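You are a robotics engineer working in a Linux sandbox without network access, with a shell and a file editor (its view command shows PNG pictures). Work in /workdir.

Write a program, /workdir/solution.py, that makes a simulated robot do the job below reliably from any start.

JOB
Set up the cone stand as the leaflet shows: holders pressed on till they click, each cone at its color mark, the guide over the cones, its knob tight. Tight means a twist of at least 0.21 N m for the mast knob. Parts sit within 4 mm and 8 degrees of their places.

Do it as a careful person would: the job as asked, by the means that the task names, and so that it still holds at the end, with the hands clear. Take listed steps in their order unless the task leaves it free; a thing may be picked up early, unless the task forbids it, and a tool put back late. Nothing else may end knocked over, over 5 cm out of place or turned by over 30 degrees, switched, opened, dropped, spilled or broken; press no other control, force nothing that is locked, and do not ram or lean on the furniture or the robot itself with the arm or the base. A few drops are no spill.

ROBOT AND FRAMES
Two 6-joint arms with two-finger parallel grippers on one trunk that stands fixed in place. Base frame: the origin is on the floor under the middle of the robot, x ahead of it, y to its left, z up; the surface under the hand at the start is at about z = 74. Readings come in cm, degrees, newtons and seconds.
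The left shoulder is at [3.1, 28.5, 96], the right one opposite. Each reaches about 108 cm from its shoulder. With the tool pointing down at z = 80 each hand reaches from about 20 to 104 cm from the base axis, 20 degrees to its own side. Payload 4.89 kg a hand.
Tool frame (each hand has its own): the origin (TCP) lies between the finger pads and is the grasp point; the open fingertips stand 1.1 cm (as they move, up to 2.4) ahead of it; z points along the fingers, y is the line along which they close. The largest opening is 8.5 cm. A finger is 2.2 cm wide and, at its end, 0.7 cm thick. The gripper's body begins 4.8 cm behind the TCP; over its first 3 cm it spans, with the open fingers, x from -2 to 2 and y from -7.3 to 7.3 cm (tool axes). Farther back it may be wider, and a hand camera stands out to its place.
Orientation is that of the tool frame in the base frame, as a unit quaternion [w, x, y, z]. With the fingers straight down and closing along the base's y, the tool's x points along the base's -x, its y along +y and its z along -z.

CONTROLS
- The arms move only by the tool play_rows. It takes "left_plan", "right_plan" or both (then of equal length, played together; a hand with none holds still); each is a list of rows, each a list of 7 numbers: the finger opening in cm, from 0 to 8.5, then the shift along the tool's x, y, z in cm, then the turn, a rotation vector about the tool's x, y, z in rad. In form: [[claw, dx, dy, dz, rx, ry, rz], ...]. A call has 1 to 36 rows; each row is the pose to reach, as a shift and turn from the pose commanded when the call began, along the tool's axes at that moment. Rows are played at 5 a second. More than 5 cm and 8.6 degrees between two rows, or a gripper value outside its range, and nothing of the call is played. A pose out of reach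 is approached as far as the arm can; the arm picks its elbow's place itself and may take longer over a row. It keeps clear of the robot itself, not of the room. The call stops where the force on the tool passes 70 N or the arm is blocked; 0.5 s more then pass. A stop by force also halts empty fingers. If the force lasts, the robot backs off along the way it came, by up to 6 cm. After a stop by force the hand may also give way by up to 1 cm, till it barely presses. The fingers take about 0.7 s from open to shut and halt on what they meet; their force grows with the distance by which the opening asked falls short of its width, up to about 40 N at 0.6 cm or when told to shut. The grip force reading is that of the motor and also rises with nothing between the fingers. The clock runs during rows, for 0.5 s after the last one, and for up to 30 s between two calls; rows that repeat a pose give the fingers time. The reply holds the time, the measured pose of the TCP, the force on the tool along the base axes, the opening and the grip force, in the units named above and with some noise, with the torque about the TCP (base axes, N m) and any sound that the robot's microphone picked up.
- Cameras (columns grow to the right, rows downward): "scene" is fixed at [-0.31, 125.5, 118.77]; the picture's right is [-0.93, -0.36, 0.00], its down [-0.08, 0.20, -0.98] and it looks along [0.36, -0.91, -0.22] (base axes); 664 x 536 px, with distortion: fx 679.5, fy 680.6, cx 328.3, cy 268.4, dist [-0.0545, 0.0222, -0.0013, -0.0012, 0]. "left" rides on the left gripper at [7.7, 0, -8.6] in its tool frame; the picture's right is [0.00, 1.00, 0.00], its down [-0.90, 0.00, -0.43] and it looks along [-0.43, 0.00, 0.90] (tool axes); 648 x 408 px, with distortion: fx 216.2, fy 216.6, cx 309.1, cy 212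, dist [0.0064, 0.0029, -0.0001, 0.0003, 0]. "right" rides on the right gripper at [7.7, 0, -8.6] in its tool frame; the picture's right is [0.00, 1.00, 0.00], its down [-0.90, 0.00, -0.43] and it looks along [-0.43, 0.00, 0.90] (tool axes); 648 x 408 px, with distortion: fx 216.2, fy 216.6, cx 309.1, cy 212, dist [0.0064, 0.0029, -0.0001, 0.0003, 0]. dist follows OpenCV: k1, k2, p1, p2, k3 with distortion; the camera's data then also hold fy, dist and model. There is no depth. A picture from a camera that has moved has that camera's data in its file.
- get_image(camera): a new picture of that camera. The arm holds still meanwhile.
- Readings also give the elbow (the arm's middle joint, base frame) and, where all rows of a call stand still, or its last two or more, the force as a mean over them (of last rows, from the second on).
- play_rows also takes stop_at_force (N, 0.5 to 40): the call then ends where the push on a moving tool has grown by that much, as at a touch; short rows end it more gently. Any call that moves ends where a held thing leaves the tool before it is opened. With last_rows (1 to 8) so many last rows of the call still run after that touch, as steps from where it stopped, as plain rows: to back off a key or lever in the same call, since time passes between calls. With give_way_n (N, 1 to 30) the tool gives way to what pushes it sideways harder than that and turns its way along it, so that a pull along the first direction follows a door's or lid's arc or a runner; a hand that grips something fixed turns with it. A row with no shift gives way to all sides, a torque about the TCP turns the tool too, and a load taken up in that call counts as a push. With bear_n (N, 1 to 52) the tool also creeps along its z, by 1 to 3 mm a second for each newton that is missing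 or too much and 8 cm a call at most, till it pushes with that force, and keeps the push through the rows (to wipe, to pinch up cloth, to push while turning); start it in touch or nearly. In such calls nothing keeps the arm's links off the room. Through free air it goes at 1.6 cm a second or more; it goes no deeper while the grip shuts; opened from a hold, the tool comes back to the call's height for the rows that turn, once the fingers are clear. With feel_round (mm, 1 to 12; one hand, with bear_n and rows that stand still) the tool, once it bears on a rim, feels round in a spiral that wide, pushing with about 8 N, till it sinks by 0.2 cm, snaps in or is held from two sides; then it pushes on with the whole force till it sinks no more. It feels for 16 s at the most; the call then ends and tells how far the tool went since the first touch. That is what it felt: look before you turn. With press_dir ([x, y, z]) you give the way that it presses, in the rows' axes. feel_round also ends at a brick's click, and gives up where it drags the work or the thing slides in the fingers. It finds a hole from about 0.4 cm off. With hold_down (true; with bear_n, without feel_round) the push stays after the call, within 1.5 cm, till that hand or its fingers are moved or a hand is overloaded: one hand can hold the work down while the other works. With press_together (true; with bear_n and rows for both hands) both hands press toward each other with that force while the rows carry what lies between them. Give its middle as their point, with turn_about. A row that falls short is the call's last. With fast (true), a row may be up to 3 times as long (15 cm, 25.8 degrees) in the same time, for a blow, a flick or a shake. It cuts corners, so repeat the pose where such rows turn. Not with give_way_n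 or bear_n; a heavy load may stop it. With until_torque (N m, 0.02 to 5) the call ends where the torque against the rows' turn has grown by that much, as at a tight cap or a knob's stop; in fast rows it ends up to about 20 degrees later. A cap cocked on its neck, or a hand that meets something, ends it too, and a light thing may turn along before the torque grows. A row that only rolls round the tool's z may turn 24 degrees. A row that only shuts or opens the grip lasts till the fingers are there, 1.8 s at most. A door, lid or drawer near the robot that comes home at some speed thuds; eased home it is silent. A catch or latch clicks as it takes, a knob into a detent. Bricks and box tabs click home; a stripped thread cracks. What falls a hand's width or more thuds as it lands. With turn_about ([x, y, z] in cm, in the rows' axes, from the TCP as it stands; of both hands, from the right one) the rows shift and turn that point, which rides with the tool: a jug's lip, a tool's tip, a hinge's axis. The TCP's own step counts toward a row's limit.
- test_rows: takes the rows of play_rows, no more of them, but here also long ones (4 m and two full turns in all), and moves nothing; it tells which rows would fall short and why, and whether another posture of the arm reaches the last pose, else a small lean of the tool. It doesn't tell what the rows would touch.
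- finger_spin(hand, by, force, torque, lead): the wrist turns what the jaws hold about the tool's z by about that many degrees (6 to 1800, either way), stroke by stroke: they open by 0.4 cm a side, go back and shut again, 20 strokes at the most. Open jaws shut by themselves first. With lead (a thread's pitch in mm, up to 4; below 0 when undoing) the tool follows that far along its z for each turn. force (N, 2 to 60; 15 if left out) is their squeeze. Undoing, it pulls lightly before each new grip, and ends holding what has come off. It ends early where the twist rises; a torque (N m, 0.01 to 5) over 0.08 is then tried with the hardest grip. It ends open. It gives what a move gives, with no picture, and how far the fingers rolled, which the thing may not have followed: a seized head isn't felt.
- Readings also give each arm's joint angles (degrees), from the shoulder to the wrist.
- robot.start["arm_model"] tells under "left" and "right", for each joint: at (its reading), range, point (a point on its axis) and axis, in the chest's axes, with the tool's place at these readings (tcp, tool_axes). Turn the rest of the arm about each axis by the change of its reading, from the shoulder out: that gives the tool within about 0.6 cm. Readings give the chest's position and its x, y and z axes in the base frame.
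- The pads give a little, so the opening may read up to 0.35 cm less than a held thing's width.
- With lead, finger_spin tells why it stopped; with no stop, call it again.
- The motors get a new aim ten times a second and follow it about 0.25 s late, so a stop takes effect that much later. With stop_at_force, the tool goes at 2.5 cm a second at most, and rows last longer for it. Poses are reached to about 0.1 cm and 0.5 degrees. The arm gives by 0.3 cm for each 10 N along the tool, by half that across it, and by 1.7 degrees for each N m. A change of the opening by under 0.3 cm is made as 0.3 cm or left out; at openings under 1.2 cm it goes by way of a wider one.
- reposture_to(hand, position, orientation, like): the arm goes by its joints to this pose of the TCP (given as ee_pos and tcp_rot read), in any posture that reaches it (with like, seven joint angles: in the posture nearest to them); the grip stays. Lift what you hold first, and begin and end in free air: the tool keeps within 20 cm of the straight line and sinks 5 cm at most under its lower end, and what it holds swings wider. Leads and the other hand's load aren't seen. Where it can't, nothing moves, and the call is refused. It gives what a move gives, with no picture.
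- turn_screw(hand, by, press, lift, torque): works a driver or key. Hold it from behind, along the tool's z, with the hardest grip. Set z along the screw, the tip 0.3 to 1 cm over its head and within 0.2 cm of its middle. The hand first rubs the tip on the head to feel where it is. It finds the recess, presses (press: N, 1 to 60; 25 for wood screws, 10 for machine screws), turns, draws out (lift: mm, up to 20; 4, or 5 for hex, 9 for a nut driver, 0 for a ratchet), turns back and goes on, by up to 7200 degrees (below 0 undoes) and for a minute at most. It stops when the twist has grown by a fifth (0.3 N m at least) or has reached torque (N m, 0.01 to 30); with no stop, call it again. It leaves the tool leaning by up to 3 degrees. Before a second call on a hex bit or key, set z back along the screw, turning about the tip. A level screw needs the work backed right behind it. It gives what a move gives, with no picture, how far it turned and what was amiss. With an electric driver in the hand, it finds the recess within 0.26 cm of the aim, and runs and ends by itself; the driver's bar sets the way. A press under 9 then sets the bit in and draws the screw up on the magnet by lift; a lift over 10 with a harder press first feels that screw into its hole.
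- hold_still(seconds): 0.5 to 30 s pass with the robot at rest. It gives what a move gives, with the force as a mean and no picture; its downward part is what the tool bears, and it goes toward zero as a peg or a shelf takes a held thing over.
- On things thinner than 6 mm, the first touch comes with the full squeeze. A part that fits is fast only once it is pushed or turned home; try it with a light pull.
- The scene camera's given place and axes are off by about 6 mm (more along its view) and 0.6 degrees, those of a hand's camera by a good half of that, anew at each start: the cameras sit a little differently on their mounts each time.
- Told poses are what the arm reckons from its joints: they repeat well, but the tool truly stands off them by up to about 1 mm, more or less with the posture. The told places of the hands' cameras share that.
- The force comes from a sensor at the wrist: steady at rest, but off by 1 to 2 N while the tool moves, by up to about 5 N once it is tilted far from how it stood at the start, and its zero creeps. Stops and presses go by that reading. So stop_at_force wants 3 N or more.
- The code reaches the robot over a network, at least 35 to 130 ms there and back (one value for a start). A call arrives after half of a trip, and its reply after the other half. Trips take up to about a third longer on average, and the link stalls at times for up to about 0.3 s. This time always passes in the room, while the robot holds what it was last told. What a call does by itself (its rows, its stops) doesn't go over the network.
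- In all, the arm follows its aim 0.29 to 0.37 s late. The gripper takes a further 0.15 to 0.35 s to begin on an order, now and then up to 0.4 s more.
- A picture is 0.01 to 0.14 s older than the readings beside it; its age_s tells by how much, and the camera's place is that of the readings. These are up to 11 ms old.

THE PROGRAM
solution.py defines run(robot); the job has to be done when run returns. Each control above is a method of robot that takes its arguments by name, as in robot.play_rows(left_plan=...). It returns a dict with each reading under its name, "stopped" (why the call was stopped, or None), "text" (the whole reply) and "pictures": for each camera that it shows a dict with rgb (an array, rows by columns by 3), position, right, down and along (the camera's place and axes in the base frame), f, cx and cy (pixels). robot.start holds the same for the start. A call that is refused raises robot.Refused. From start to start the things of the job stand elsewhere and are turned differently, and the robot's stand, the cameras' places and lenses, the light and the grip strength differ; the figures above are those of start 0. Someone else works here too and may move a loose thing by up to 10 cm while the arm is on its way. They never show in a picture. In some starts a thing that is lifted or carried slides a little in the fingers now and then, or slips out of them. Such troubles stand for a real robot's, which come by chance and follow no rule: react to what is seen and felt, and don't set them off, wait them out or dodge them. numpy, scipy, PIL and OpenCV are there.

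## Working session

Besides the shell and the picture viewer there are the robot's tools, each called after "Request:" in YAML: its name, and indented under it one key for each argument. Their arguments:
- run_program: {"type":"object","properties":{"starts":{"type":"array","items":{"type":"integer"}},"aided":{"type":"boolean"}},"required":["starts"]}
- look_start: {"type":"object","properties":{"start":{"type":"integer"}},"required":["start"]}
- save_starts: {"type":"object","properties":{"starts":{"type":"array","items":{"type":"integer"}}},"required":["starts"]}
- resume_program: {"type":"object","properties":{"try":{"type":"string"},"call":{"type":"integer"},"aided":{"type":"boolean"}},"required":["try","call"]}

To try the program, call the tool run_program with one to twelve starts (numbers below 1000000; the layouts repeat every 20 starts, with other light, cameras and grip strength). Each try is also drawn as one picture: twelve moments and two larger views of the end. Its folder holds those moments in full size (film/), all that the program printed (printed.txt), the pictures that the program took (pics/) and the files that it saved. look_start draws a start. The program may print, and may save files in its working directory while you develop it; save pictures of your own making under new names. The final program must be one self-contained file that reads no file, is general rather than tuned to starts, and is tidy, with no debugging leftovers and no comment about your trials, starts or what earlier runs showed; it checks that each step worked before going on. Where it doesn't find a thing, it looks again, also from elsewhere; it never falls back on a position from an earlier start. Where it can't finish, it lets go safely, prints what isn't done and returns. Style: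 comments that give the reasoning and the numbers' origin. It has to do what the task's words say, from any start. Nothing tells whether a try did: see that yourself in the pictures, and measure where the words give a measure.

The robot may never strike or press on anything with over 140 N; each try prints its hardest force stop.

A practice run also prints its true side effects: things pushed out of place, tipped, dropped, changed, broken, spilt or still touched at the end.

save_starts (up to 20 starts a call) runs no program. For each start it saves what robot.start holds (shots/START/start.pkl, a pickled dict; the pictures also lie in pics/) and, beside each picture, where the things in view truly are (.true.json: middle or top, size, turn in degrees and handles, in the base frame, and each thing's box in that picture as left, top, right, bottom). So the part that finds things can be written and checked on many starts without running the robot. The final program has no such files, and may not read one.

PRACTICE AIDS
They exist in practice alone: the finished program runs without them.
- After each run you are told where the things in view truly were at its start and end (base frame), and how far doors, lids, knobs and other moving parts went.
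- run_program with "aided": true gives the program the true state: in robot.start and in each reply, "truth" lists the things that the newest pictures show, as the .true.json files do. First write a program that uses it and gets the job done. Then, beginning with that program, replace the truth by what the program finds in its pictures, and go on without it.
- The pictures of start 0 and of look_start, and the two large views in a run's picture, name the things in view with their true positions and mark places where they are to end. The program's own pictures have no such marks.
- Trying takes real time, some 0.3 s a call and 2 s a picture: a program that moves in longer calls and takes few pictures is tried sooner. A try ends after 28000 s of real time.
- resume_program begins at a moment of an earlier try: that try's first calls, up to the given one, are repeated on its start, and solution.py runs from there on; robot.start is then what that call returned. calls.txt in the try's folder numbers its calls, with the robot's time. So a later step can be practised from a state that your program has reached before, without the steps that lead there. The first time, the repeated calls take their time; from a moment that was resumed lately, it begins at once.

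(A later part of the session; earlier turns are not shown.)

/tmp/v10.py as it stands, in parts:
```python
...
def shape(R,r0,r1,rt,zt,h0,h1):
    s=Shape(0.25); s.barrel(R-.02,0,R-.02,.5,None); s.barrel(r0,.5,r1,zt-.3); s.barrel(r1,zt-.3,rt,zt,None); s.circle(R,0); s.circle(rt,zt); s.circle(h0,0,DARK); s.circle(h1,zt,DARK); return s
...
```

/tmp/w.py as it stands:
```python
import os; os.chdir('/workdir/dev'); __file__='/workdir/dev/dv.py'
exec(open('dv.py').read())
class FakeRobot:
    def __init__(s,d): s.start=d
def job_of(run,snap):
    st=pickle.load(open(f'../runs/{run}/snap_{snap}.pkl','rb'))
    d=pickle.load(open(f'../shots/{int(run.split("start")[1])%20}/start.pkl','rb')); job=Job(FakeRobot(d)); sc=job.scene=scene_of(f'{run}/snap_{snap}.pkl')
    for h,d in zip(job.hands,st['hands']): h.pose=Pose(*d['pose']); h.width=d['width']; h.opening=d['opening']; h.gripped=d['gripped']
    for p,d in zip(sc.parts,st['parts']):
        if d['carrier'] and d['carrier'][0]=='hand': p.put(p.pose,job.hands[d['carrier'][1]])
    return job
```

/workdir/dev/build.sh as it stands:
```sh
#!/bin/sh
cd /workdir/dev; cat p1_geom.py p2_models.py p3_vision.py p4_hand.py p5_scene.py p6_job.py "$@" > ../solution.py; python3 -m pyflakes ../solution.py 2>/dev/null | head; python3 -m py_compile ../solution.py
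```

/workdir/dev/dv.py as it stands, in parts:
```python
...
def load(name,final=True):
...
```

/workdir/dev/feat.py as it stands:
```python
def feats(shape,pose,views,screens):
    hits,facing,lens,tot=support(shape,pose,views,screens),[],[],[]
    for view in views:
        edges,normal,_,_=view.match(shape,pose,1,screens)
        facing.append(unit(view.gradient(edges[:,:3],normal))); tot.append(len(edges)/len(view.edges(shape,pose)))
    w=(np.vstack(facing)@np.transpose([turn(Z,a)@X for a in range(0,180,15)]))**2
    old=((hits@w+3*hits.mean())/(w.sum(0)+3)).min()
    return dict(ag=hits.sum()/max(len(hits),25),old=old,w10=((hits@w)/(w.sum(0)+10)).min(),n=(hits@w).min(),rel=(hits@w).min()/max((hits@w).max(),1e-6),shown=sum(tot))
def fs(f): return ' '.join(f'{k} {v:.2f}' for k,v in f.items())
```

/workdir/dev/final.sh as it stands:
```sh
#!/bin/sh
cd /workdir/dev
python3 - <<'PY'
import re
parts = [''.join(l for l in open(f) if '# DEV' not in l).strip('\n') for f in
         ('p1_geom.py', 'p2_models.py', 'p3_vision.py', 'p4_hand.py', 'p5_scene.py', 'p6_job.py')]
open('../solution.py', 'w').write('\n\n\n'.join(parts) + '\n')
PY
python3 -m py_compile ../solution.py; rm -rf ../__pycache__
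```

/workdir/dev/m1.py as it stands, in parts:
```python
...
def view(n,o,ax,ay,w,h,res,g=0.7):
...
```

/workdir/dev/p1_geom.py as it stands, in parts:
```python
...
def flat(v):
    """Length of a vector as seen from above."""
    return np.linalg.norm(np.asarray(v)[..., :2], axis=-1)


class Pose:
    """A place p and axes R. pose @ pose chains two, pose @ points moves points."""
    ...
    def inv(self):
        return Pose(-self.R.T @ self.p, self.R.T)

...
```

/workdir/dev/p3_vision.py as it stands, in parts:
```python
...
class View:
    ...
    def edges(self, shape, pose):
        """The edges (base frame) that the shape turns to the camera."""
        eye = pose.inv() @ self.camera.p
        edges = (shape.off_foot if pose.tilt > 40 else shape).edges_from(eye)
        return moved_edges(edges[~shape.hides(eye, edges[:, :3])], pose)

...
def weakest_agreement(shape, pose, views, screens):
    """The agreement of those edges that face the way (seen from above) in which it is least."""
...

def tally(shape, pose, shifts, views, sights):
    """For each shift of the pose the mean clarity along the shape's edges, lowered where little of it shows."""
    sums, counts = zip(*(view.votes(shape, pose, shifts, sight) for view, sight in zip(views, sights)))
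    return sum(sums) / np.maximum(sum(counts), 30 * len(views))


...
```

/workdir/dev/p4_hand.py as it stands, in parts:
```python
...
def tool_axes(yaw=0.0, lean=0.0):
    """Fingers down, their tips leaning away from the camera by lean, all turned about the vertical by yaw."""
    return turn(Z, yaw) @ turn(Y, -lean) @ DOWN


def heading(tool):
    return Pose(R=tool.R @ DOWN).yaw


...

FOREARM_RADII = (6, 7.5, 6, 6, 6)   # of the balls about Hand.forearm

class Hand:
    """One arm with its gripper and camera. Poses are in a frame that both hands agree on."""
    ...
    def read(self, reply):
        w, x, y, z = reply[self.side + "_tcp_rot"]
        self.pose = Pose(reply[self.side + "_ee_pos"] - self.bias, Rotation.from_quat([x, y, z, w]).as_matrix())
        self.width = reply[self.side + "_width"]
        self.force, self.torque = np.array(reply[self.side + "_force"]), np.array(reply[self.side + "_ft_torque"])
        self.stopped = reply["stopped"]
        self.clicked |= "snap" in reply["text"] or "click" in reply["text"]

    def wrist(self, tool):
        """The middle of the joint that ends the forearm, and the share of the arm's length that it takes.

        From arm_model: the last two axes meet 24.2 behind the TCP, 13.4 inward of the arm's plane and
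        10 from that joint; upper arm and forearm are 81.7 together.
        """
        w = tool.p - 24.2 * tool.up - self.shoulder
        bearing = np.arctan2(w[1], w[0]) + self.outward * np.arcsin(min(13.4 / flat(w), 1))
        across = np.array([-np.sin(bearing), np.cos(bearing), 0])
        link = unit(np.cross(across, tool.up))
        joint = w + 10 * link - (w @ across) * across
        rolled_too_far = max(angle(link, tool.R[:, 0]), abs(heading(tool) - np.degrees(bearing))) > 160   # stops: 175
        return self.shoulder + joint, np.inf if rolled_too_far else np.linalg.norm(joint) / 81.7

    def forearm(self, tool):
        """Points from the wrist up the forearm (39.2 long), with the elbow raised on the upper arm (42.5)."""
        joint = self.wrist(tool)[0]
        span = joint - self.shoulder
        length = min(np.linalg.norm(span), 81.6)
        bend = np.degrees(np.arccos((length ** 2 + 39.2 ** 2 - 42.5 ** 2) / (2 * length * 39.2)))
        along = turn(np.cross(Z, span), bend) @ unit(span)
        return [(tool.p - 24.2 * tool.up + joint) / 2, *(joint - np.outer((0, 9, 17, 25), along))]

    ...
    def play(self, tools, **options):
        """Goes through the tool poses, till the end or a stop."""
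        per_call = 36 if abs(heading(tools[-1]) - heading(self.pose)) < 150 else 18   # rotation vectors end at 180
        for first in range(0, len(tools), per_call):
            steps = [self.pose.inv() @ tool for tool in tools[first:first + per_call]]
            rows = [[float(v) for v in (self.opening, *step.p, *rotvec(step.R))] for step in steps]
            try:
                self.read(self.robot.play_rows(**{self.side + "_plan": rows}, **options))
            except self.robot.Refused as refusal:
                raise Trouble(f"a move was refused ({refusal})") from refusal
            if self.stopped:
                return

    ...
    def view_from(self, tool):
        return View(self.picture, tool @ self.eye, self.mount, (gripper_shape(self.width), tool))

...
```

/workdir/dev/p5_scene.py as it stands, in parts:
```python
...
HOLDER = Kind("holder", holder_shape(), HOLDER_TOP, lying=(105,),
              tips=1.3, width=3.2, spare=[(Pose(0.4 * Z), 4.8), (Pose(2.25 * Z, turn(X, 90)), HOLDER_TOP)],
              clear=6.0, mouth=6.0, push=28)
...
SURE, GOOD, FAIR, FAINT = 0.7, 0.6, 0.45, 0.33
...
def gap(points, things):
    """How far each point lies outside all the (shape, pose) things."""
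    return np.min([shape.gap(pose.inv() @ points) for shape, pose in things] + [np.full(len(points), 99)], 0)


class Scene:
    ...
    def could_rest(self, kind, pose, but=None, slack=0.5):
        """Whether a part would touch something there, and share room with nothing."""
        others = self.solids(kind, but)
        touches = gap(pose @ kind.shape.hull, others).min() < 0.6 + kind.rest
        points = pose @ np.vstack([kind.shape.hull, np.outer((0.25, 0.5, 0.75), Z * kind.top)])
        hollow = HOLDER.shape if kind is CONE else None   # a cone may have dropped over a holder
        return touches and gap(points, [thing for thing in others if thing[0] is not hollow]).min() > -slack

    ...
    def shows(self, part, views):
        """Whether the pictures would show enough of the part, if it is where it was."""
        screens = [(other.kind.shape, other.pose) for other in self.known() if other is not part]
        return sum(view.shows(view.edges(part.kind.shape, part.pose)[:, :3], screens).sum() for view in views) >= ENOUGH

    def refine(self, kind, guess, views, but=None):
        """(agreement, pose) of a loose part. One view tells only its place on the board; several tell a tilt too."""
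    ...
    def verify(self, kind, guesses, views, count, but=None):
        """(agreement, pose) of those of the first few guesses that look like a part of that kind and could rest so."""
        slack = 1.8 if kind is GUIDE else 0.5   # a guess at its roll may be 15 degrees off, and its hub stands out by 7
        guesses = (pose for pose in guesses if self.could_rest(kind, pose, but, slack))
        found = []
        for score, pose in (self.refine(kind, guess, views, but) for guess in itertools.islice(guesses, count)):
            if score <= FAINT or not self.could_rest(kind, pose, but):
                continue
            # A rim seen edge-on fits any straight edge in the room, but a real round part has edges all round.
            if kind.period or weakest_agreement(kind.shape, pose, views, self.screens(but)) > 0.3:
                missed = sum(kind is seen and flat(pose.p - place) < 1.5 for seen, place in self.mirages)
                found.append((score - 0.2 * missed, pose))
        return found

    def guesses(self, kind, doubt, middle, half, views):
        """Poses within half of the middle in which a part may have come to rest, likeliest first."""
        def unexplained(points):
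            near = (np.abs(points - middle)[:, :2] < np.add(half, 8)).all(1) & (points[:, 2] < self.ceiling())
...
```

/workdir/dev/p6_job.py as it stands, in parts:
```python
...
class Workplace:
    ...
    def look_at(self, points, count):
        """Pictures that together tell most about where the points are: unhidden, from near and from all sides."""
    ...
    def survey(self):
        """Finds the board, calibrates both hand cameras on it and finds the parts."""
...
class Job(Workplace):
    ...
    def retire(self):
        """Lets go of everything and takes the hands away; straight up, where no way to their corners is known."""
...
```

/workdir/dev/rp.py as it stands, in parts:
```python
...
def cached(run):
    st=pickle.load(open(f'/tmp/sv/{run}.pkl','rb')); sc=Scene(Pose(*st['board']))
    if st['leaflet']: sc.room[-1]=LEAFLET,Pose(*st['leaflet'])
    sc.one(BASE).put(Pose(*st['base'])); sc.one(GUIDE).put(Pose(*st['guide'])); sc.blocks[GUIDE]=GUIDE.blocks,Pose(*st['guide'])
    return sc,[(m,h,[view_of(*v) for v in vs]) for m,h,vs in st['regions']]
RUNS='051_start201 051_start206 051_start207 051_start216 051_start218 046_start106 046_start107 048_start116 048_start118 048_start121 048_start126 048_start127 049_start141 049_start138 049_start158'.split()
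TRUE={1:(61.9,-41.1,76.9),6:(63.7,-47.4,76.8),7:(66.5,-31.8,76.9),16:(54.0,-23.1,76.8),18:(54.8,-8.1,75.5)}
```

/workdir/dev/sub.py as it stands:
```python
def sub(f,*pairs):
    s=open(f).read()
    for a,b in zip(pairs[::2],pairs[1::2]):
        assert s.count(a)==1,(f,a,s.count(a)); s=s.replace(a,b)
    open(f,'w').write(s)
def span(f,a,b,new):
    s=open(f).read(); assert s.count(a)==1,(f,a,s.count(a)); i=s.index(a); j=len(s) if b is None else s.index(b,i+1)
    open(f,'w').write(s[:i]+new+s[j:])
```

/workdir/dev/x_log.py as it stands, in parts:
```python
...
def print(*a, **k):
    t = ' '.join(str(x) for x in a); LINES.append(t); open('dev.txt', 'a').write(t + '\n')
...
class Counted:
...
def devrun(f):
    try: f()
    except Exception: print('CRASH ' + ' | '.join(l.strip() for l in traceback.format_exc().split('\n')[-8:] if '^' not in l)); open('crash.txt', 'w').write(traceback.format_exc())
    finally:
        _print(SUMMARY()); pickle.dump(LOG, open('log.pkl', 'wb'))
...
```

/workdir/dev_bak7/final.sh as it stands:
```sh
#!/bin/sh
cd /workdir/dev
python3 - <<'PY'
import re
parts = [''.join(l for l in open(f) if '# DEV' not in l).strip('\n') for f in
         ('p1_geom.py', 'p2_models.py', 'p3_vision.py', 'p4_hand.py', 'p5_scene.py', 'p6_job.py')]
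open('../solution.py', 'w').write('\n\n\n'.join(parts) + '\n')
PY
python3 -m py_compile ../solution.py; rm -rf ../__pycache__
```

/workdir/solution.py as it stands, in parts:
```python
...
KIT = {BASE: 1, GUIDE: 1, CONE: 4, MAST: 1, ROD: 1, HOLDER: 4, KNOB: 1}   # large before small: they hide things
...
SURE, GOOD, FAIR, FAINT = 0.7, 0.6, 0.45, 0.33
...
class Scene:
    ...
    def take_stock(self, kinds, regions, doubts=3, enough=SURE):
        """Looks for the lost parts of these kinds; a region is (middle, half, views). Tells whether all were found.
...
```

```bash
cd /workdir/dev; cat > /tmp/e.py <<'EOF'
exec(open('/workdir/dev/sub.py').read())
sub('p4_hand.py','''        per_call = 36 if abs(heading(tools[-1]) - heading(self.pose)) < 150 else 18   # rotation vectors end at 180
        for first in range(0, len(tools), per_call):
            steps = [self.pose.inv() @ tool for tool in tools[first:first + per_call]]
''','''        per_call = 34 if abs(heading(tools[-1]) - heading(self.pose)) < 150 else 18   # rotation vectors end at 180
        for first in range(0, len(tools), per_call):
            # The arm follows late, so the pose between two calls is held in the one and repeated in the other.
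            steps = [self.pose.inv() @ tool for tool in tools[max(first - 1, 0):first + per_call]]
            steps += steps[-1:] if first + per_call < len(tools) else []
''')
sub('p3_vision.py','''def tally(shape''','''def sightings(shape, pose, views, screens):
    """In how many of the pictures the shape would show, counting parts of it."""
    return sum(view.shows(view.edges(shape, pose)[:, :3], screens).mean() for view in views)


def tally(shape''')
sub('p5_scene.py','''            if score <= FAINT or not self.could_rest(kind, pose, but):
                continue
            # A rim seen edge-on fits any straight edge in the room, but a real round part has edges all round.
            if kind.period or weakest_agreement(kind.shape, pose, views, self.screens(but)) > 0.3:
                missed = sum(kind is seen and flat(pose.p - place) < 1.5 for seen, place in self.mirages)
                found.append((score - 0.2 * missed, pose))
''','''            if score <= FAINT or not self.could_rest(kind, pose, but):
                continue
            if not kind.period:
                # A rim seen edge-on fits any straight edge in the room, the better the less shows of the rest.
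                # A real round part has edges all round, and in several pictures.
                if weakest_agreement(kind.shape, pose, views, screens) < 0.3:
                    continue
                score *= min(sightings(kind.shape, pose, views, screens) / (0.8 * min(len(views), 3)), 1)
            missed = sum(kind is seen and flat(pose.p - place) < 1.5 for seen, place in self.mirages)
            found.append((score - 0.2 * missed, pose))
''','''        found = []
        for score, pose in (self.refine(kind, guess''','''        found, screens = [], self.screens(but)
        for score, pose in (self.refine(kind, guess''')
EOF
python3 /tmp/e.py; cat > /tmp/t.py <<'EOF'
exec(open('/workdir/dev/rp.py').read()); exec(open('feat.py').read())
for run in [r for r in RUNS if int(r.split('start')[1])%20!=18]:
    sc,regions=cached(run); c,parts=pickle.load(open(f'/tmp/sv/{run}.cand','rb')); true=np.array(TRUE[int(run.split('start')[1])%20])
    screens=[(KINDS[n].shape,Pose(p,R)) for n,p,R,l in parts if not l and Pose(p,R).tilt<3]; T,F=[],[]
    for s,p,R,reg,n in c:
        P=Pose(p,R); d=np.linalg.norm(P@(0,0,2.25)-true)
        if P.tilt<3: continue
        s*=min(sightings(HOLDER.shape,P,regions[reg][2],screens)/2.4,1)
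        (T if d<1 else F).append((round(float(s),2),np.round(P@(0,0,2.25)).tolist(),round(P.tilt)))
    print(run,max(T)[0],sorted(F)[::-1][:2])
EOF
python3 /tmp/t.py
cat > k8.py <<'EOF'

def run(robot):
    def f():
        job = Job(Counted(robot)); job.survey(); sc = job.scene
        _m = Hand.move
        def move(self, goal, step=3.5):
            start = self.pose
            try: _m(self, goal, step)
            except Trouble as t:
                print('FAIL', t, 'from', start.p, round(heading(start)), 'goal', goal.p, round(heading(goal)), 'at', self.pose.p, round(heading(self.pose))); raise
            if np.linalg.norm(goal.p - self.pose.p) > 0.3 or abs(heading(goal) - heading(self.pose)) > 1: print('   off', goal.p, round(heading(goal)), self.pose.p - goal.p, round(heading(self.pose), 1))
        Hand.move = move
        Hand.look = lambda self: self.view_from(self.pose)
        for y in (-50, -35, -20, -5, 10, 25, 40, 52):
            m = np.array((sc.board.p[0] - 18, y, 76))
            for pts, n in ((m + HOLDER.shape.hull - (0, 0, 2), 3), (m + np.array([(x, y, 0) for x in range(-12, 13, 3) for y in range(-12, 13, 3)]), 4)):
                try: job.look_at(pts, n); print('   ok', m, n)
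                except Trouble as t: print('T', m, n, t)
        job.retire()
    devrun(f)
EOF
./build.sh x_log.py k8.py
```

```text
051_start201 0.68 [(0.41, [77.0, 5.0, 78.0], 104), (0.39, [75.0, -7.0, 79.0], 44)]
051_start206 0.62 [(0.49, [57.0, 18.0, 84.0], 104), (0.36, [93.0, -5.0, 77.0], 47)]
051_start207 0.73 [(0.37, [93.0, 25.0, 78.0], 85), (0.35, [93.0, 25.0, 79.0], 45)]
051_start216 0.71 [(0.32, [94.0, 18.0, 79.0], 85), (0.31, [51.0, -28.0, 76.0], 103)]
046_start106 0.68 [(0.34, [94.0, -14.0, 77.0], 45), (0.34, [49.0, 19.0, 75.0], 74)]
046_start107 0.66 [(0.32, [93.0, 25.0, 78.0], 86), (0.31, [95.0, 8.0, 77.0], 103)]
048_start116 0.65 [(0.42, [48.0, -8.0, 74.0], 74), (0.42, [48.0, -9.0, 75.0], 74)]
048_start121 0.65 [(0.43, [80.0, 18.0, 80.0], 127), (0.39, [80.0, 18.0, 77.0], 45)]
048_start126 0.69 [(0.38, [93.0, -1.0, 80.0], 47), (0.34, [92.0, -4.0, 80.0], 49)]
048_start127 0.71 [(0.35, [93.0, 25.0, 78.0], 85), (0.32, [93.0, 24.0, 79.0], 45)]
049_start141 0.6 []
```

Request:
run_program:
  starts: [4]
  aided: true

```text
start 4: the program ran to its end; ended at 416 s after 219 calls; force stops 0; side effects: none; picture: runs/053_start4/film.png
truly, at the start (base frame, cm): cone stand base middle [57.7, 10.3, 78.7], turned -90.0 degrees; thread cone middle [55.8, 51.4, 80.6], turned 18.0 degrees; thread cone middle [45.7, 29.7, 80.6], turned -100.0 degrees; thread cone middle [55.1, 32.6, 80.6], turned -152.0 degrees; thread cone middle [42.1, 41.0, 80.6], turned -151.0 degrees; lower mast middle [61.8, -11.7, 81.9], turned -90.0 degrees; mast rod middle [61.9, -19.7, 82.7], turned -90.0 degrees; thread guide middle [42.2, 10.2, 77.0], turned -90.0 degrees; cone holder middle [36.2, -18.3, 77.1], turned -63.0 degrees; cone holder middle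 [35.8, -26.3, 77.1], turned -41.0 degrees; cone holder middle [52.9, -9.9, 77.1], turned -41.0 degrees; cone holder middle [54.7, -24.7, 77.1], turned 8.0 degrees; mast knob middle [35.6, -7.2, 75.8], turned 54.0 degrees; cone stand leaflet middle [84.4, 15.3, 87.3], turned -95.0 degrees; cone stand board middle [51.2, 10.2, 75.6], turned -90.0 degrees
truly, at the end (base frame, cm): cone stand base middle [57.7, 10.3, 78.7], turned -90.0 degrees; thread cone middle [55.8, 51.4, 80.6], turned 18.0 degrees; thread cone middle [45.7, 29.7, 80.6], turned -100.0 degrees; thread cone middle [55.1, 32.6, 80.6], turned -152.0 degrees; thread cone middle [42.1, 41.0, 80.6], turned -151.0 degrees; lower mast middle [61.8, -11.7, 81.9], turned -90.0 degrees; mast rod middle [61.9, -19.7, 82.7], turned -90.0 degrees; thread guide middle [42.2, 10.2, 77.0], turned -90.0 degrees; cone holder middle [36.2, -18.3, 77.1], turned -63.0 degrees; cone holder middle [35.8, -26.3, 77.1], turned -41.0 degrees; cone holder middle [52.9, -9.9, 77.1], turned -41.0 degrees; cone holder middle [54.7, -24.7, 77.1], turned 8.0 degrees; mast knob middle [35.6, -7.2, 75.8], turned 54.0 degrees
pecks 
FAIL the right hand fell short from [ 51.129 -35.     94.913] 80 goal [ 24.221 -35.     94 | T [ 33.221 -35.     76.   ] 4 the right hand fell short | FAIL stopped in row 12 (right hand): the arm was blocked (forearm on something outside) fr | T [ 33.221 -20.     76.   ] 3 stopped in row 12 (right hand): the arm was blocked (forearm | FAIL the left hand fell short from [15.63 24.39 94.87] -77 goal [15.221 25.    93.897] -80 | T [33.221 25.    76.   ] 3 the left hand fell short | FAIL the left hand fell short from [33.18 16.02 94.88] 0 goal [15.221 40.    94.897] -80 a | T [33.221 40.    76.   ] 3 the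 left hand fell short | FAIL the left hand fell short from [33.21 21.98 94.85] 0 goal [24.221 40.    94.897] 0 at  | T [33.221 40.    76.   ] 4 the left hand fell short | FAIL the left hand fell short from [45.98 64.68 94.86] 0 goal [15.221 52.    94.897] 80 at | T [33.221 52.    76.   ] 3 the left hand fell short cpu 74
```

```bash
cd /workdir; sed -n '/^   ok\|^FAIL\|^T \|^   off/p' runs/053_start4/dev.txt | cut -c1-230
```

```text
   off [ 26.857 -43.636  94.897] 80 [ 0.252  0.336 -0.024] 75.2
   ok [ 33.221 -50.     76.   ] 3
   off [ 26.857 -43.636  93.897] 80 [-0.018 -0.014  0.046] 50.6
   off [ 26.857 -43.636  93.897] 80 [-0.018 -0.014  0.046] 50.5
   ok [ 33.221 -50.     76.   ] 4
   ok [ 33.221 -35.     76.   ] 3
FAIL the right hand fell short from [ 51.129 -35.     94.913] 80 goal [ 24.221 -35.     94.897] 80 at [ 25.529 -35.02   94.803] 80
T [ 33.221 -35.     76.   ] 4 the right hand fell short
FAIL stopped in row 12 (right hand): the arm was blocked (forearm on something outside) from [ 42.239 -20.13   94.873] 0 goal [ 15.221 -20.     94.897] 80 at [ 17.549 -19.87   94.913] 73
T [ 33.221 -20.     76.   ] 3 stopped in row 12 (right hand): the arm was blocked (forearm on something outside)
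   ok [ 33.221 -20.     76.   ] 4
   ok [33.221 -5.    76.   ] 3
   ok [33.221 -5.    76.   ] 4
   ok [33.221 10.    76.   ] 3
   ok [33.221 10.    76.   ] 4
   off [15.221 25.    94.897] -80 [ 0.409 -0.61  -0.027] -76.8
FAIL the left hand fell short from [15.63 24.39 94.87] -77 goal [15.221 25.    93.897] -80 at [15.63 24.39 94.84] -77
T [33.221 25.    76.   ] 3 the left hand fell short
   ok [33.221 25.    76.   ] 4
FAIL the left hand fell short from [33.18 16.02 94.88] 0 goal [15.221 40.    94.897] -80 at [22.31 30.52 94.82] -48
T [33.221 40.    76.   ] 3 the left hand fell short
FAIL the left hand fell short from [33.21 21.98 94.85] 0 goal [24.221 40.    94.897] 0 at [24.72 38.77 94.96] 0
T [33.221 40.    76.   ] 4 the left hand fell short
FAIL the left hand fell short from [45.98 64.68 94.86] 0 goal [15.221 52.    94.897] 80 at [19.9  53.94 94.76] 68
T [33.221 52.    76.   ] 3 the left hand fell short
   ok [33.221 52.    76.   ] 4
```

View /workdir/runs/053_start4/film.png

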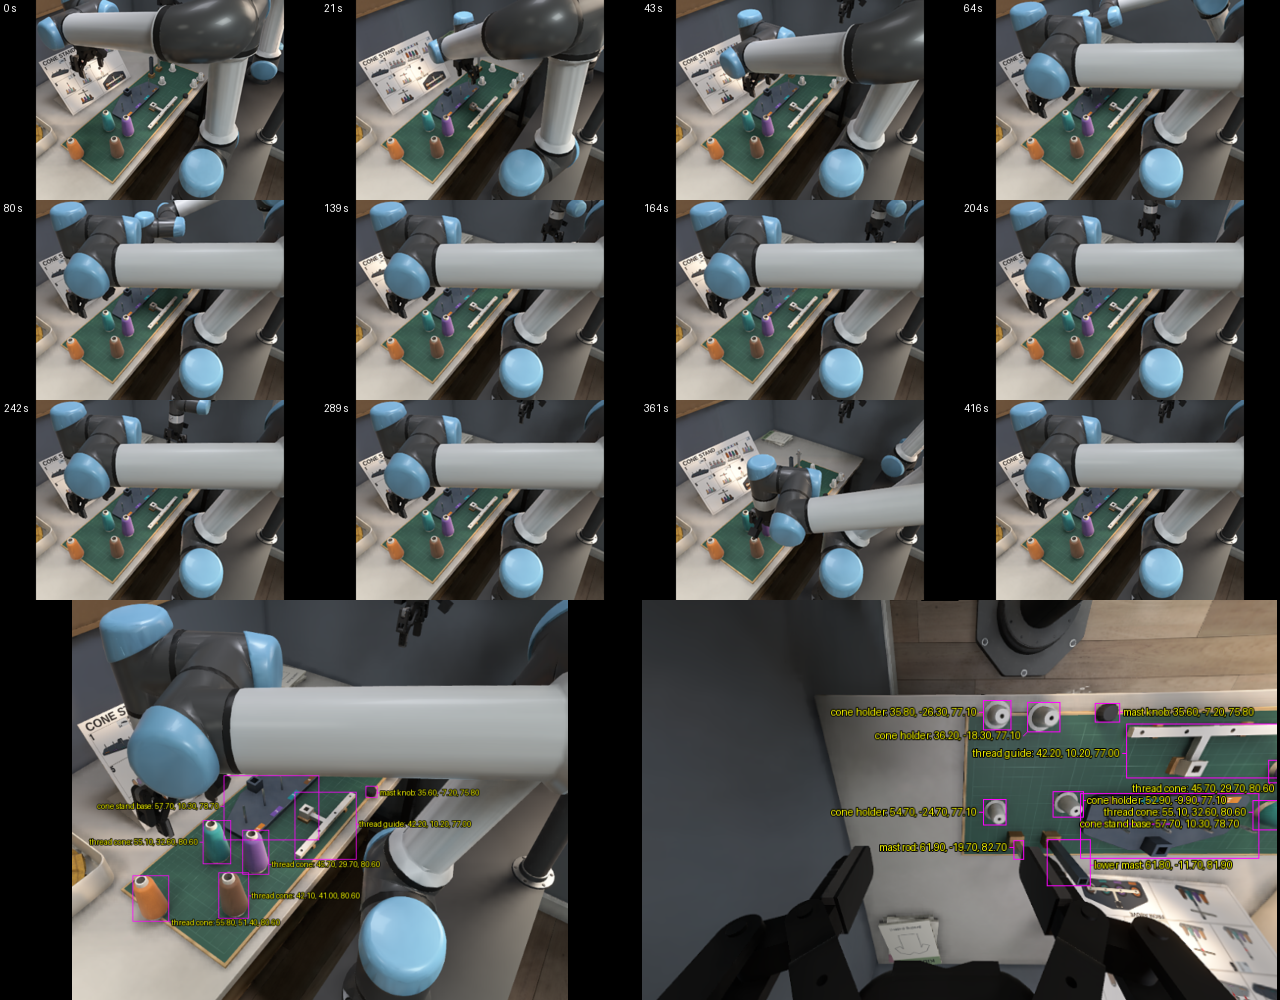

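```bash
cd /workdir/dev; cat > /tmp/e.py <<'EOF'
exec(open('/workdir/dev/sub.py').read())
sub('p4_hand.py','''FOREARM_RADII = (6, 7.5, 6, 6, 6)''','''FOREARM_RADII = (6, 7.5, 6, 6, 6, 9)''',
'''        return self.shoulder + joint, np.inf if rolled_too_far else np.linalg.norm(joint) / 81.7
''','''        too_near = flat(w) < 25   # from about 21 on, the hand would meet its own upper arm
        return self.shoulder + joint, np.inf if rolled_too_far or too_near else np.linalg.norm(joint) / 81.7
''',
'''"""Points from the wrist up the forearm (39.2 long), with the elbow raised on the upper arm (42.5)."""''','''"""Points from the wrist up the forearm (39.2 long) to the elbow, which is raised on the upper arm (42.5)."""''',
'''np.outer((0, 9, 17, 25), along)''','''np.outer((0, 9, 17, 25, 39.2), along)''')
EOF
python3 /tmp/e.py; cat > /tmp/t.py <<'EOF'
exec(open('/tmp/w.py').read())
job=job_of('053_start4',sorted(glob.glob('../runs/053_start4/snap_*'))[0].split('_')[-1][:-4]); h=job.hands[1]; print(h.shoulder)
for p,yaw in (((17.55,-19.87,94.9),73),((33,-20,94.9),80),((33,-20,104),0),((33,-5,104),-80),((25,-20,95),0),((25,-5,95),80)):
    t=Pose(p,tool_axes(yaw)); e=h.forearm(t)[-1]; print(p,yaw,e,gap(e[None],job.scene.room[2:3])-9,h.wrist(t)[1])
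res=[]
for f in sorted(glob.glob('../runs/04*/log.pkl')):
    run=f.split('/')[2]; sn=glob.glob(f'../runs/{run}/snap_*')
    if not sn: continue
    try: job=job_of(run,sn[0].split('_')[-1][:-4])
    except Exception as e: continue
    g=[];fl=[]
    for e in pickle.load(open(f,'rb')):
        h=job.hands[e['side']=='right']; t=Pose(*e['tool']); g.append((gap(h.forearm(t)[-1][None],job.scene.room)[0]-9,e['tag'])); fl.append((flat(t.p-24.2*t.up-h.shoulder),e['tag']))
    if g: res.append((run,min(g),min(fl)))
for r in sorted(res,key=lambda r:r[1])[:6]: print(r)
for r in sorted(res,key=lambda r:r[2])[:8]: print(r)
EOF
python3 /tmp/t.py; ./build.sh x_log.py k8.py
```

```text
[  5.99 -42.    96.02]
(17.55, -19.87, 94.9) 73 [-17.296 -55.422 128.942] [-5.569] inf
(33, -20, 94.9) 80 [ -6.449 -45.694 136.491] [4.089] 0.39159180552085626
(33, -20, 104) 0 [ -9.741 -46.672 135.224] [3.134] 0.47820614173838566
(33, -5, 104) -80 [  2.739 -44.438 138.325] [5.284] 0.5712782300478647
(25, -20, 95) 0 [-13.399 -49.726 133.042] [0.103] 0.34338601880516306
(25, -5, 95) 80 [  2.476 -45.395 138.238] [4.328] 0.4580608066374738
('043_start65', (np.float64(-0.45583603220435975), 'look_at<look_round'), (np.float64(30.912378281750115), 'pick<_pick'))
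('042_start62', (np.float64(4.968874226652019), 'look_from<confirm'), (np.float64(47.73207015563556), 'look_from<confirm'))
('049_start118', (np.float64(5.397618208457729), 'look_from<confirm'), (np.float64(50.793669003509486), 'pick<_pick'))
('049_start138', (np.float64(5.404954088211838), 'look_from<confirm'), (np.float64(50.93763793072327), 'pick<_pick'))
('042_start52', (np.float64(5.50639997551778), 'look_from<confirm'), (np.float64(40.08821421792768), 'look_from<confirm'))
('049_start158', (np.float64(5.507933277248824), 'look_from<confirm'), (np.float64(50.840772505752746), 'pick<_pick'))
('047_start106', (np.float64(12.224472534146152), 'pick<fetch'), (np.float64(27.241619101524535), 'look_at<confirm'))
('043_start68', (np.float64(10.239014865838527), 'look_at<look_round'), (np.float64(27.96569059443347), 'pick<_pick'))
('043_start65', (np.float64(-0.45583603220435975), 'look_at<look_round'), (np.float64(30.912378281750115), 'pick<_pick'))
('049_start141', (np.float64(8.793987026980432), 'pick<_pick'), (np.float64(30.912388562859874), 'look_at<look_round'))
('043_start64', (np.float64(5.570641451872632), 'look_from<confirm'), (np.float64(31.055984046636564), 'look_from<confirm'))
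('043_start71', (np.float64(8.361973151578098), 'look_at<look_round'), (np.float64(31.98590559218365), 'pick<_pick'))
('042_start61', (np.float64(8.662992194167472), 'pick<fetch'), (np.float64(35.42885290723715), 'look_from<confirm'))
('047_start101', (np.float64(8.81985969905633), 'pick<fetch'), (np.float64(35.49898680297053), 'look_from<confirm'))
```

Request:
run_program:
  starts: [4]
  aided: true

```text
start 4: the program ran to its end; ended at 455 s after 247 calls; force stops 0; side effects: none; picture: runs/054_start4/film.png
truly, at the start (base frame, cm): cone stand base middle [57.7, 10.3, 78.7], turned -90.0 degrees; thread cone middle [55.8, 51.4, 80.6], turned 18.0 degrees; thread cone middle [45.7, 29.7, 80.6], turned -100.0 degrees; thread cone middle [55.1, 32.6, 80.6], turned -152.0 degrees; thread cone middle [42.1, 41.0, 80.6], turned -151.0 degrees; lower mast middle [61.8, -11.7, 81.9], turned -90.0 degrees; mast rod middle [61.9, -19.7, 82.7], turned -90.0 degrees; thread guide middle [42.2, 10.2, 77.0], turned -90.0 degrees; cone holder middle [36.2, -18.3, 77.1], turned -63.0 degrees; cone holder middle [35.8, -26.3, 77.1], turned -41.0 degrees; cone holder middle [52.9, -9.9, 77.1], turned -41.0 degrees; cone holder middle [54.7, -24.7, 77.1], turned 8.0 degrees; mast knob middle [35.6, -7.2, 75.8], turned 54.0 degrees; cone stand leaflet middle [84.4, 15.3, 87.3], turned -95.0 degrees; cone stand board middle [51.2, 10.2, 75.6], turned -90.0 degrees
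truly, at the end (base frame, cm): cone stand base middle [57.7, 10.3, 78.7], turned -90.0 degrees; thread cone middle [55.8, 51.4, 80.6], turned 18.0 degrees; thread cone middle [45.7, 29.7, 80.6], turned -100.0 degrees; thread cone middle [55.1, 32.6, 80.6], turned -152.0 degrees; thread cone middle [42.1, 41.0, 80.6], turned -151.0 degrees; lower mast middle [61.8, -11.7, 81.9], turned -90.0 degrees; mast rod middle [61.9, -19.7, 82.7], turned -90.0 degrees; thread guide middle [42.2, 10.2, 77.0], turned -90.0 degrees; cone holder middle [36.2, -18.3, 77.1], turned -63.0 degrees; cone holder middle [35.8, -26.3, 77.1], turned -41.0 degrees; cone holder middle [52.9, -9.9, 77.1], turned -41.0 degrees; cone holder middle [54.7, -24.7, 77.1], turned 8.0 degrees; mast knob middle [35.6, -7.2, 75.8], turned 54.0 degrees
pecks 
 cpu 53
```

```bash
cd /workdir; sed -n '/^   ok\|^FAIL\|^T \|^   off/p' runs/054_start4/dev.txt | cut -c1-230
```

```text
   ok [ 33.23 -50.    76.  ] 3
   ok [ 33.23 -50.    76.  ] 4
   ok [ 33.23 -35.    76.  ] 3
   ok [ 33.23 -35.    76.  ] 4
   ok [ 33.23 -20.    76.  ] 3
   ok [ 33.23 -20.    76.  ] 4
   ok [33.23 -5.   76.  ] 3
   ok [33.23 -5.   76.  ] 4
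   off [ 42.   -35.35 108.  ] 0 [-0.244 -0.146 -0.149] -0.3
   ok [33.23 10.   76.  ] 3
   ok [33.23 10.   76.  ] 4
   ok [33.23 25.   76.  ] 3
   ok [33.23 25.   76.  ] 4
   ok [33.23 40.   76.  ] 3
   ok [33.23 40.   76.  ] 4
   ok [33.23 52.   76.  ] 3
   ok [33.23 52.   76.  ] 4
```

```bash
cd /workdir/dev; cat > /tmp/t.py <<'EOF'
exec(open('/workdir/dev/rp.py').read())
for run in '051_start218 046_start106 048_start116 048_start127 048_start118 049_start138 049_start158 051_start201'.split()[int(sys.argv[1])::2]:
    sc,regions=cached(run); true=np.array(TRUE[int(run.split('start')[1])%20]); t=time.time(); o=io.StringIO()
    with contextlib.redirect_stdout(o): r=sc.take_stock(KIT,regions,enough=GOOD)
    ok=any(np.linalg.norm(p.middle-true)<1 for p in sc.parts if not p.lost)
    print(run,r,ok,round(time.time()-t),'s',[l for l in o.getvalue().split('\n') if 'stock' in l][-1][:170],flush=True)
EOF
export OMP_NUM_THREADS=1 OPENBLAS_NUM_THREADS=1; python3 /tmp/t.py 0 > /tmp/o0 & python3 /tmp/t.py 1 > /tmp/o1; wait; cat /tmp/o0 /tmp/o1; ./final.sh; cd ..; awk 'length>120' solution.py; grep -c DEV solution.py
```

```text
051_start218 True True 129 s    stock knob 3 0.6 [55.018 -7.961 74.787] -121 21 [0.58 0.21 0.36 0.34 0.44 0.52 0.53 0.51 0.44 0.33 0.35 0.33 0.42 0.31 0.35 0.43 0.6  0.26 0.57 0.57 0.5  0.24 0.48] 83
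048_start116 True True 140 s    stock holder 3 0.65 [ 54.596 -23.25   74.612] -180 17 [0.16 0.75 0.74 0.67 0.37 0.21 0.17 0.17 0.18 0.29 0.28 0.19 0.24 0.19 0.65 0.32 0.4  0.42 0.42 0.32] 82
048_start118 True True 86 s    stock knob 3 0.56 [54.188 -7.744 75.308] -18 69 [0.53 0.21 0.34 0.34 0.34 0.32 0.41 0.42 0.51 0.49 0.34 0.35 0.3  0.3  0.39 0.43 0.45 0.56 0.56 0.47 0.2  0.38] 83
049_start158 True True 34 s    stock knob 0 0.64 [55.199 -7.937 74.798] 0 16 [0.35 0.64 0.32 0.22 0.38] 83
046_start106 True True 153 s    stock holder 3 0.68 [ 63.693 -46.495  74.686] -90 18 [0.82 0.8  0.7  0.42 0.38 0.18 0.26 0.25 0.3  0.26 0.29 0.32 0.34 0.26 0.33 0.28 0.68 0.34 0.34 0.34 0.25 0.25] 83
048_start127 True True 135 s    stock holder 2 0.71 [ 66.453 -30.998  74.739] -105 20 [0.91 0.91 0.85 0.45 0.85 0.23 0.24 0.28 0.23 0.29 0.28 0.28 0.28 0.28 0.24 0.32 0.21 0.21 0.35 0.24 0.71 0.32 0.
049_start138 True True 97 s    stock knob 3 0.65 [54.272 -7.896 75.954] -7 133 [0.55 0.21 0.35 0.29 0.3  0.2  0.32 0.48 0.48 0.37 0.29 0.51 0.58 0.5  0.48 0.55 0.46 0.65 0.31 0.38 0.22 0.24] 80
051_start201 True True 119 s    stock holder 3 0.68 [ 61.639 -40.225  74.865] -90 22 [0.19 0.34 0.32 0.86 0.86 0.84 0.43 0.32 0.34 0.41 0.3  0.36 0.36 0.37 0.32 0.37 0.68 0.33 0.24 0.31 0.29 0.28 0.3
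0
```

```bash
cd /workdir; cp solution.py final_v4.py; rm -rf dev_bak8; cp -r dev dev_bak8; diff final_v3.py final_v4.py
```

```text
611a612,616
> def sightings(shape, pose, views, screens):
>     """In how many of the pictures the shape would show, counting parts of it."""
>     return sum(view.shows(view.edges(shape, pose)[:, :3], screens).mean() for view in views)
> 
> 
783c788
< FOREARM_RADII = (6, 7.5, 6, 6, 6)   # of the balls about Hand.forearm
---
> FOREARM_RADII = (6, 7.5, 6, 6, 6, 9)   # of the balls about Hand.forearm
822c827,828
<         return self.shoulder + joint, np.inf if rolled_too_far else np.linalg.norm(joint) / 81.7
---
>         too_near = flat(w) < 25   # from about 21 on, the hand would meet its own upper arm
>         return self.shoulder + joint, np.inf if rolled_too_far or too_near else np.linalg.norm(joint) / 81.7
825c831
<         """Points from the wrist up the forearm (39.2 long), with the elbow raised on the upper arm (42.5)."""
---
>         """Points from the wrist up the forearm (39.2 long) to the elbow, which is raised on the upper arm (42.5)."""
831c837
<         return [(tool.p - 24.2 * tool.up + joint) / 2, *(joint - np.outer((0, 9, 17, 25), along))]
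---
>         return [(tool.p - 24.2 * tool.up + joint) / 2, *(joint - np.outer((0, 9, 17, 25, 39.2), along))]
839c845
<         per_call = 36 if abs(heading(tools[-1]) - heading(self.pose)) < 150 else 18   # rotation vectors end at 180
---
>         per_call = 34 if abs(heading(tools[-1]) - heading(self.pose)) < 150 else 18   # rotation vectors end at 180
841c847,849
<             steps = [self.pose.inv() @ tool for tool in tools[first:first + per_call]]
---
>             # The arm follows late, so the pose between two calls is held in the one and repeated in the other.
>             steps = [self.pose.inv() @ tool for tool in tools[max(first - 1, 0):first + per_call]]
>             steps += steps[-1:] if first + per_call < len(tools) else []
1213c1221
<         found = []
---
>         found, screens = [], self.screens(but)
1217,1220c1225,1232
<             # A rim seen edge-on fits any straight edge in the room, but a real round part has edges all round.
<             if kind.period or weakest_agreement(kind.shape, pose, views, self.screens(but)) > 0.3:
<                 missed = sum(kind is seen and flat(pose.p - place) < 1.5 for seen, place in self.mirages)
<                 found.append((score - 0.2 * missed, pose))
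---
>             if not kind.period:
>                 # A rim seen edge-on fits any straight edge in the room, the better the less shows of the rest.
>                 # A real round part has edges all round, and in several pictures.
>                 if weakest_agreement(kind.shape, pose, views, screens) < 0.3:
>                     continue
>                 score *= min(sightings(kind.shape, pose, views, screens) / (0.8 * min(len(views), 3)), 1)
>             missed = sum(kind is seen and flat(pose.p - place) < 1.5 for seen, place in self.mirages)
>             found.append((score - 0.2 * missed, pose))
```

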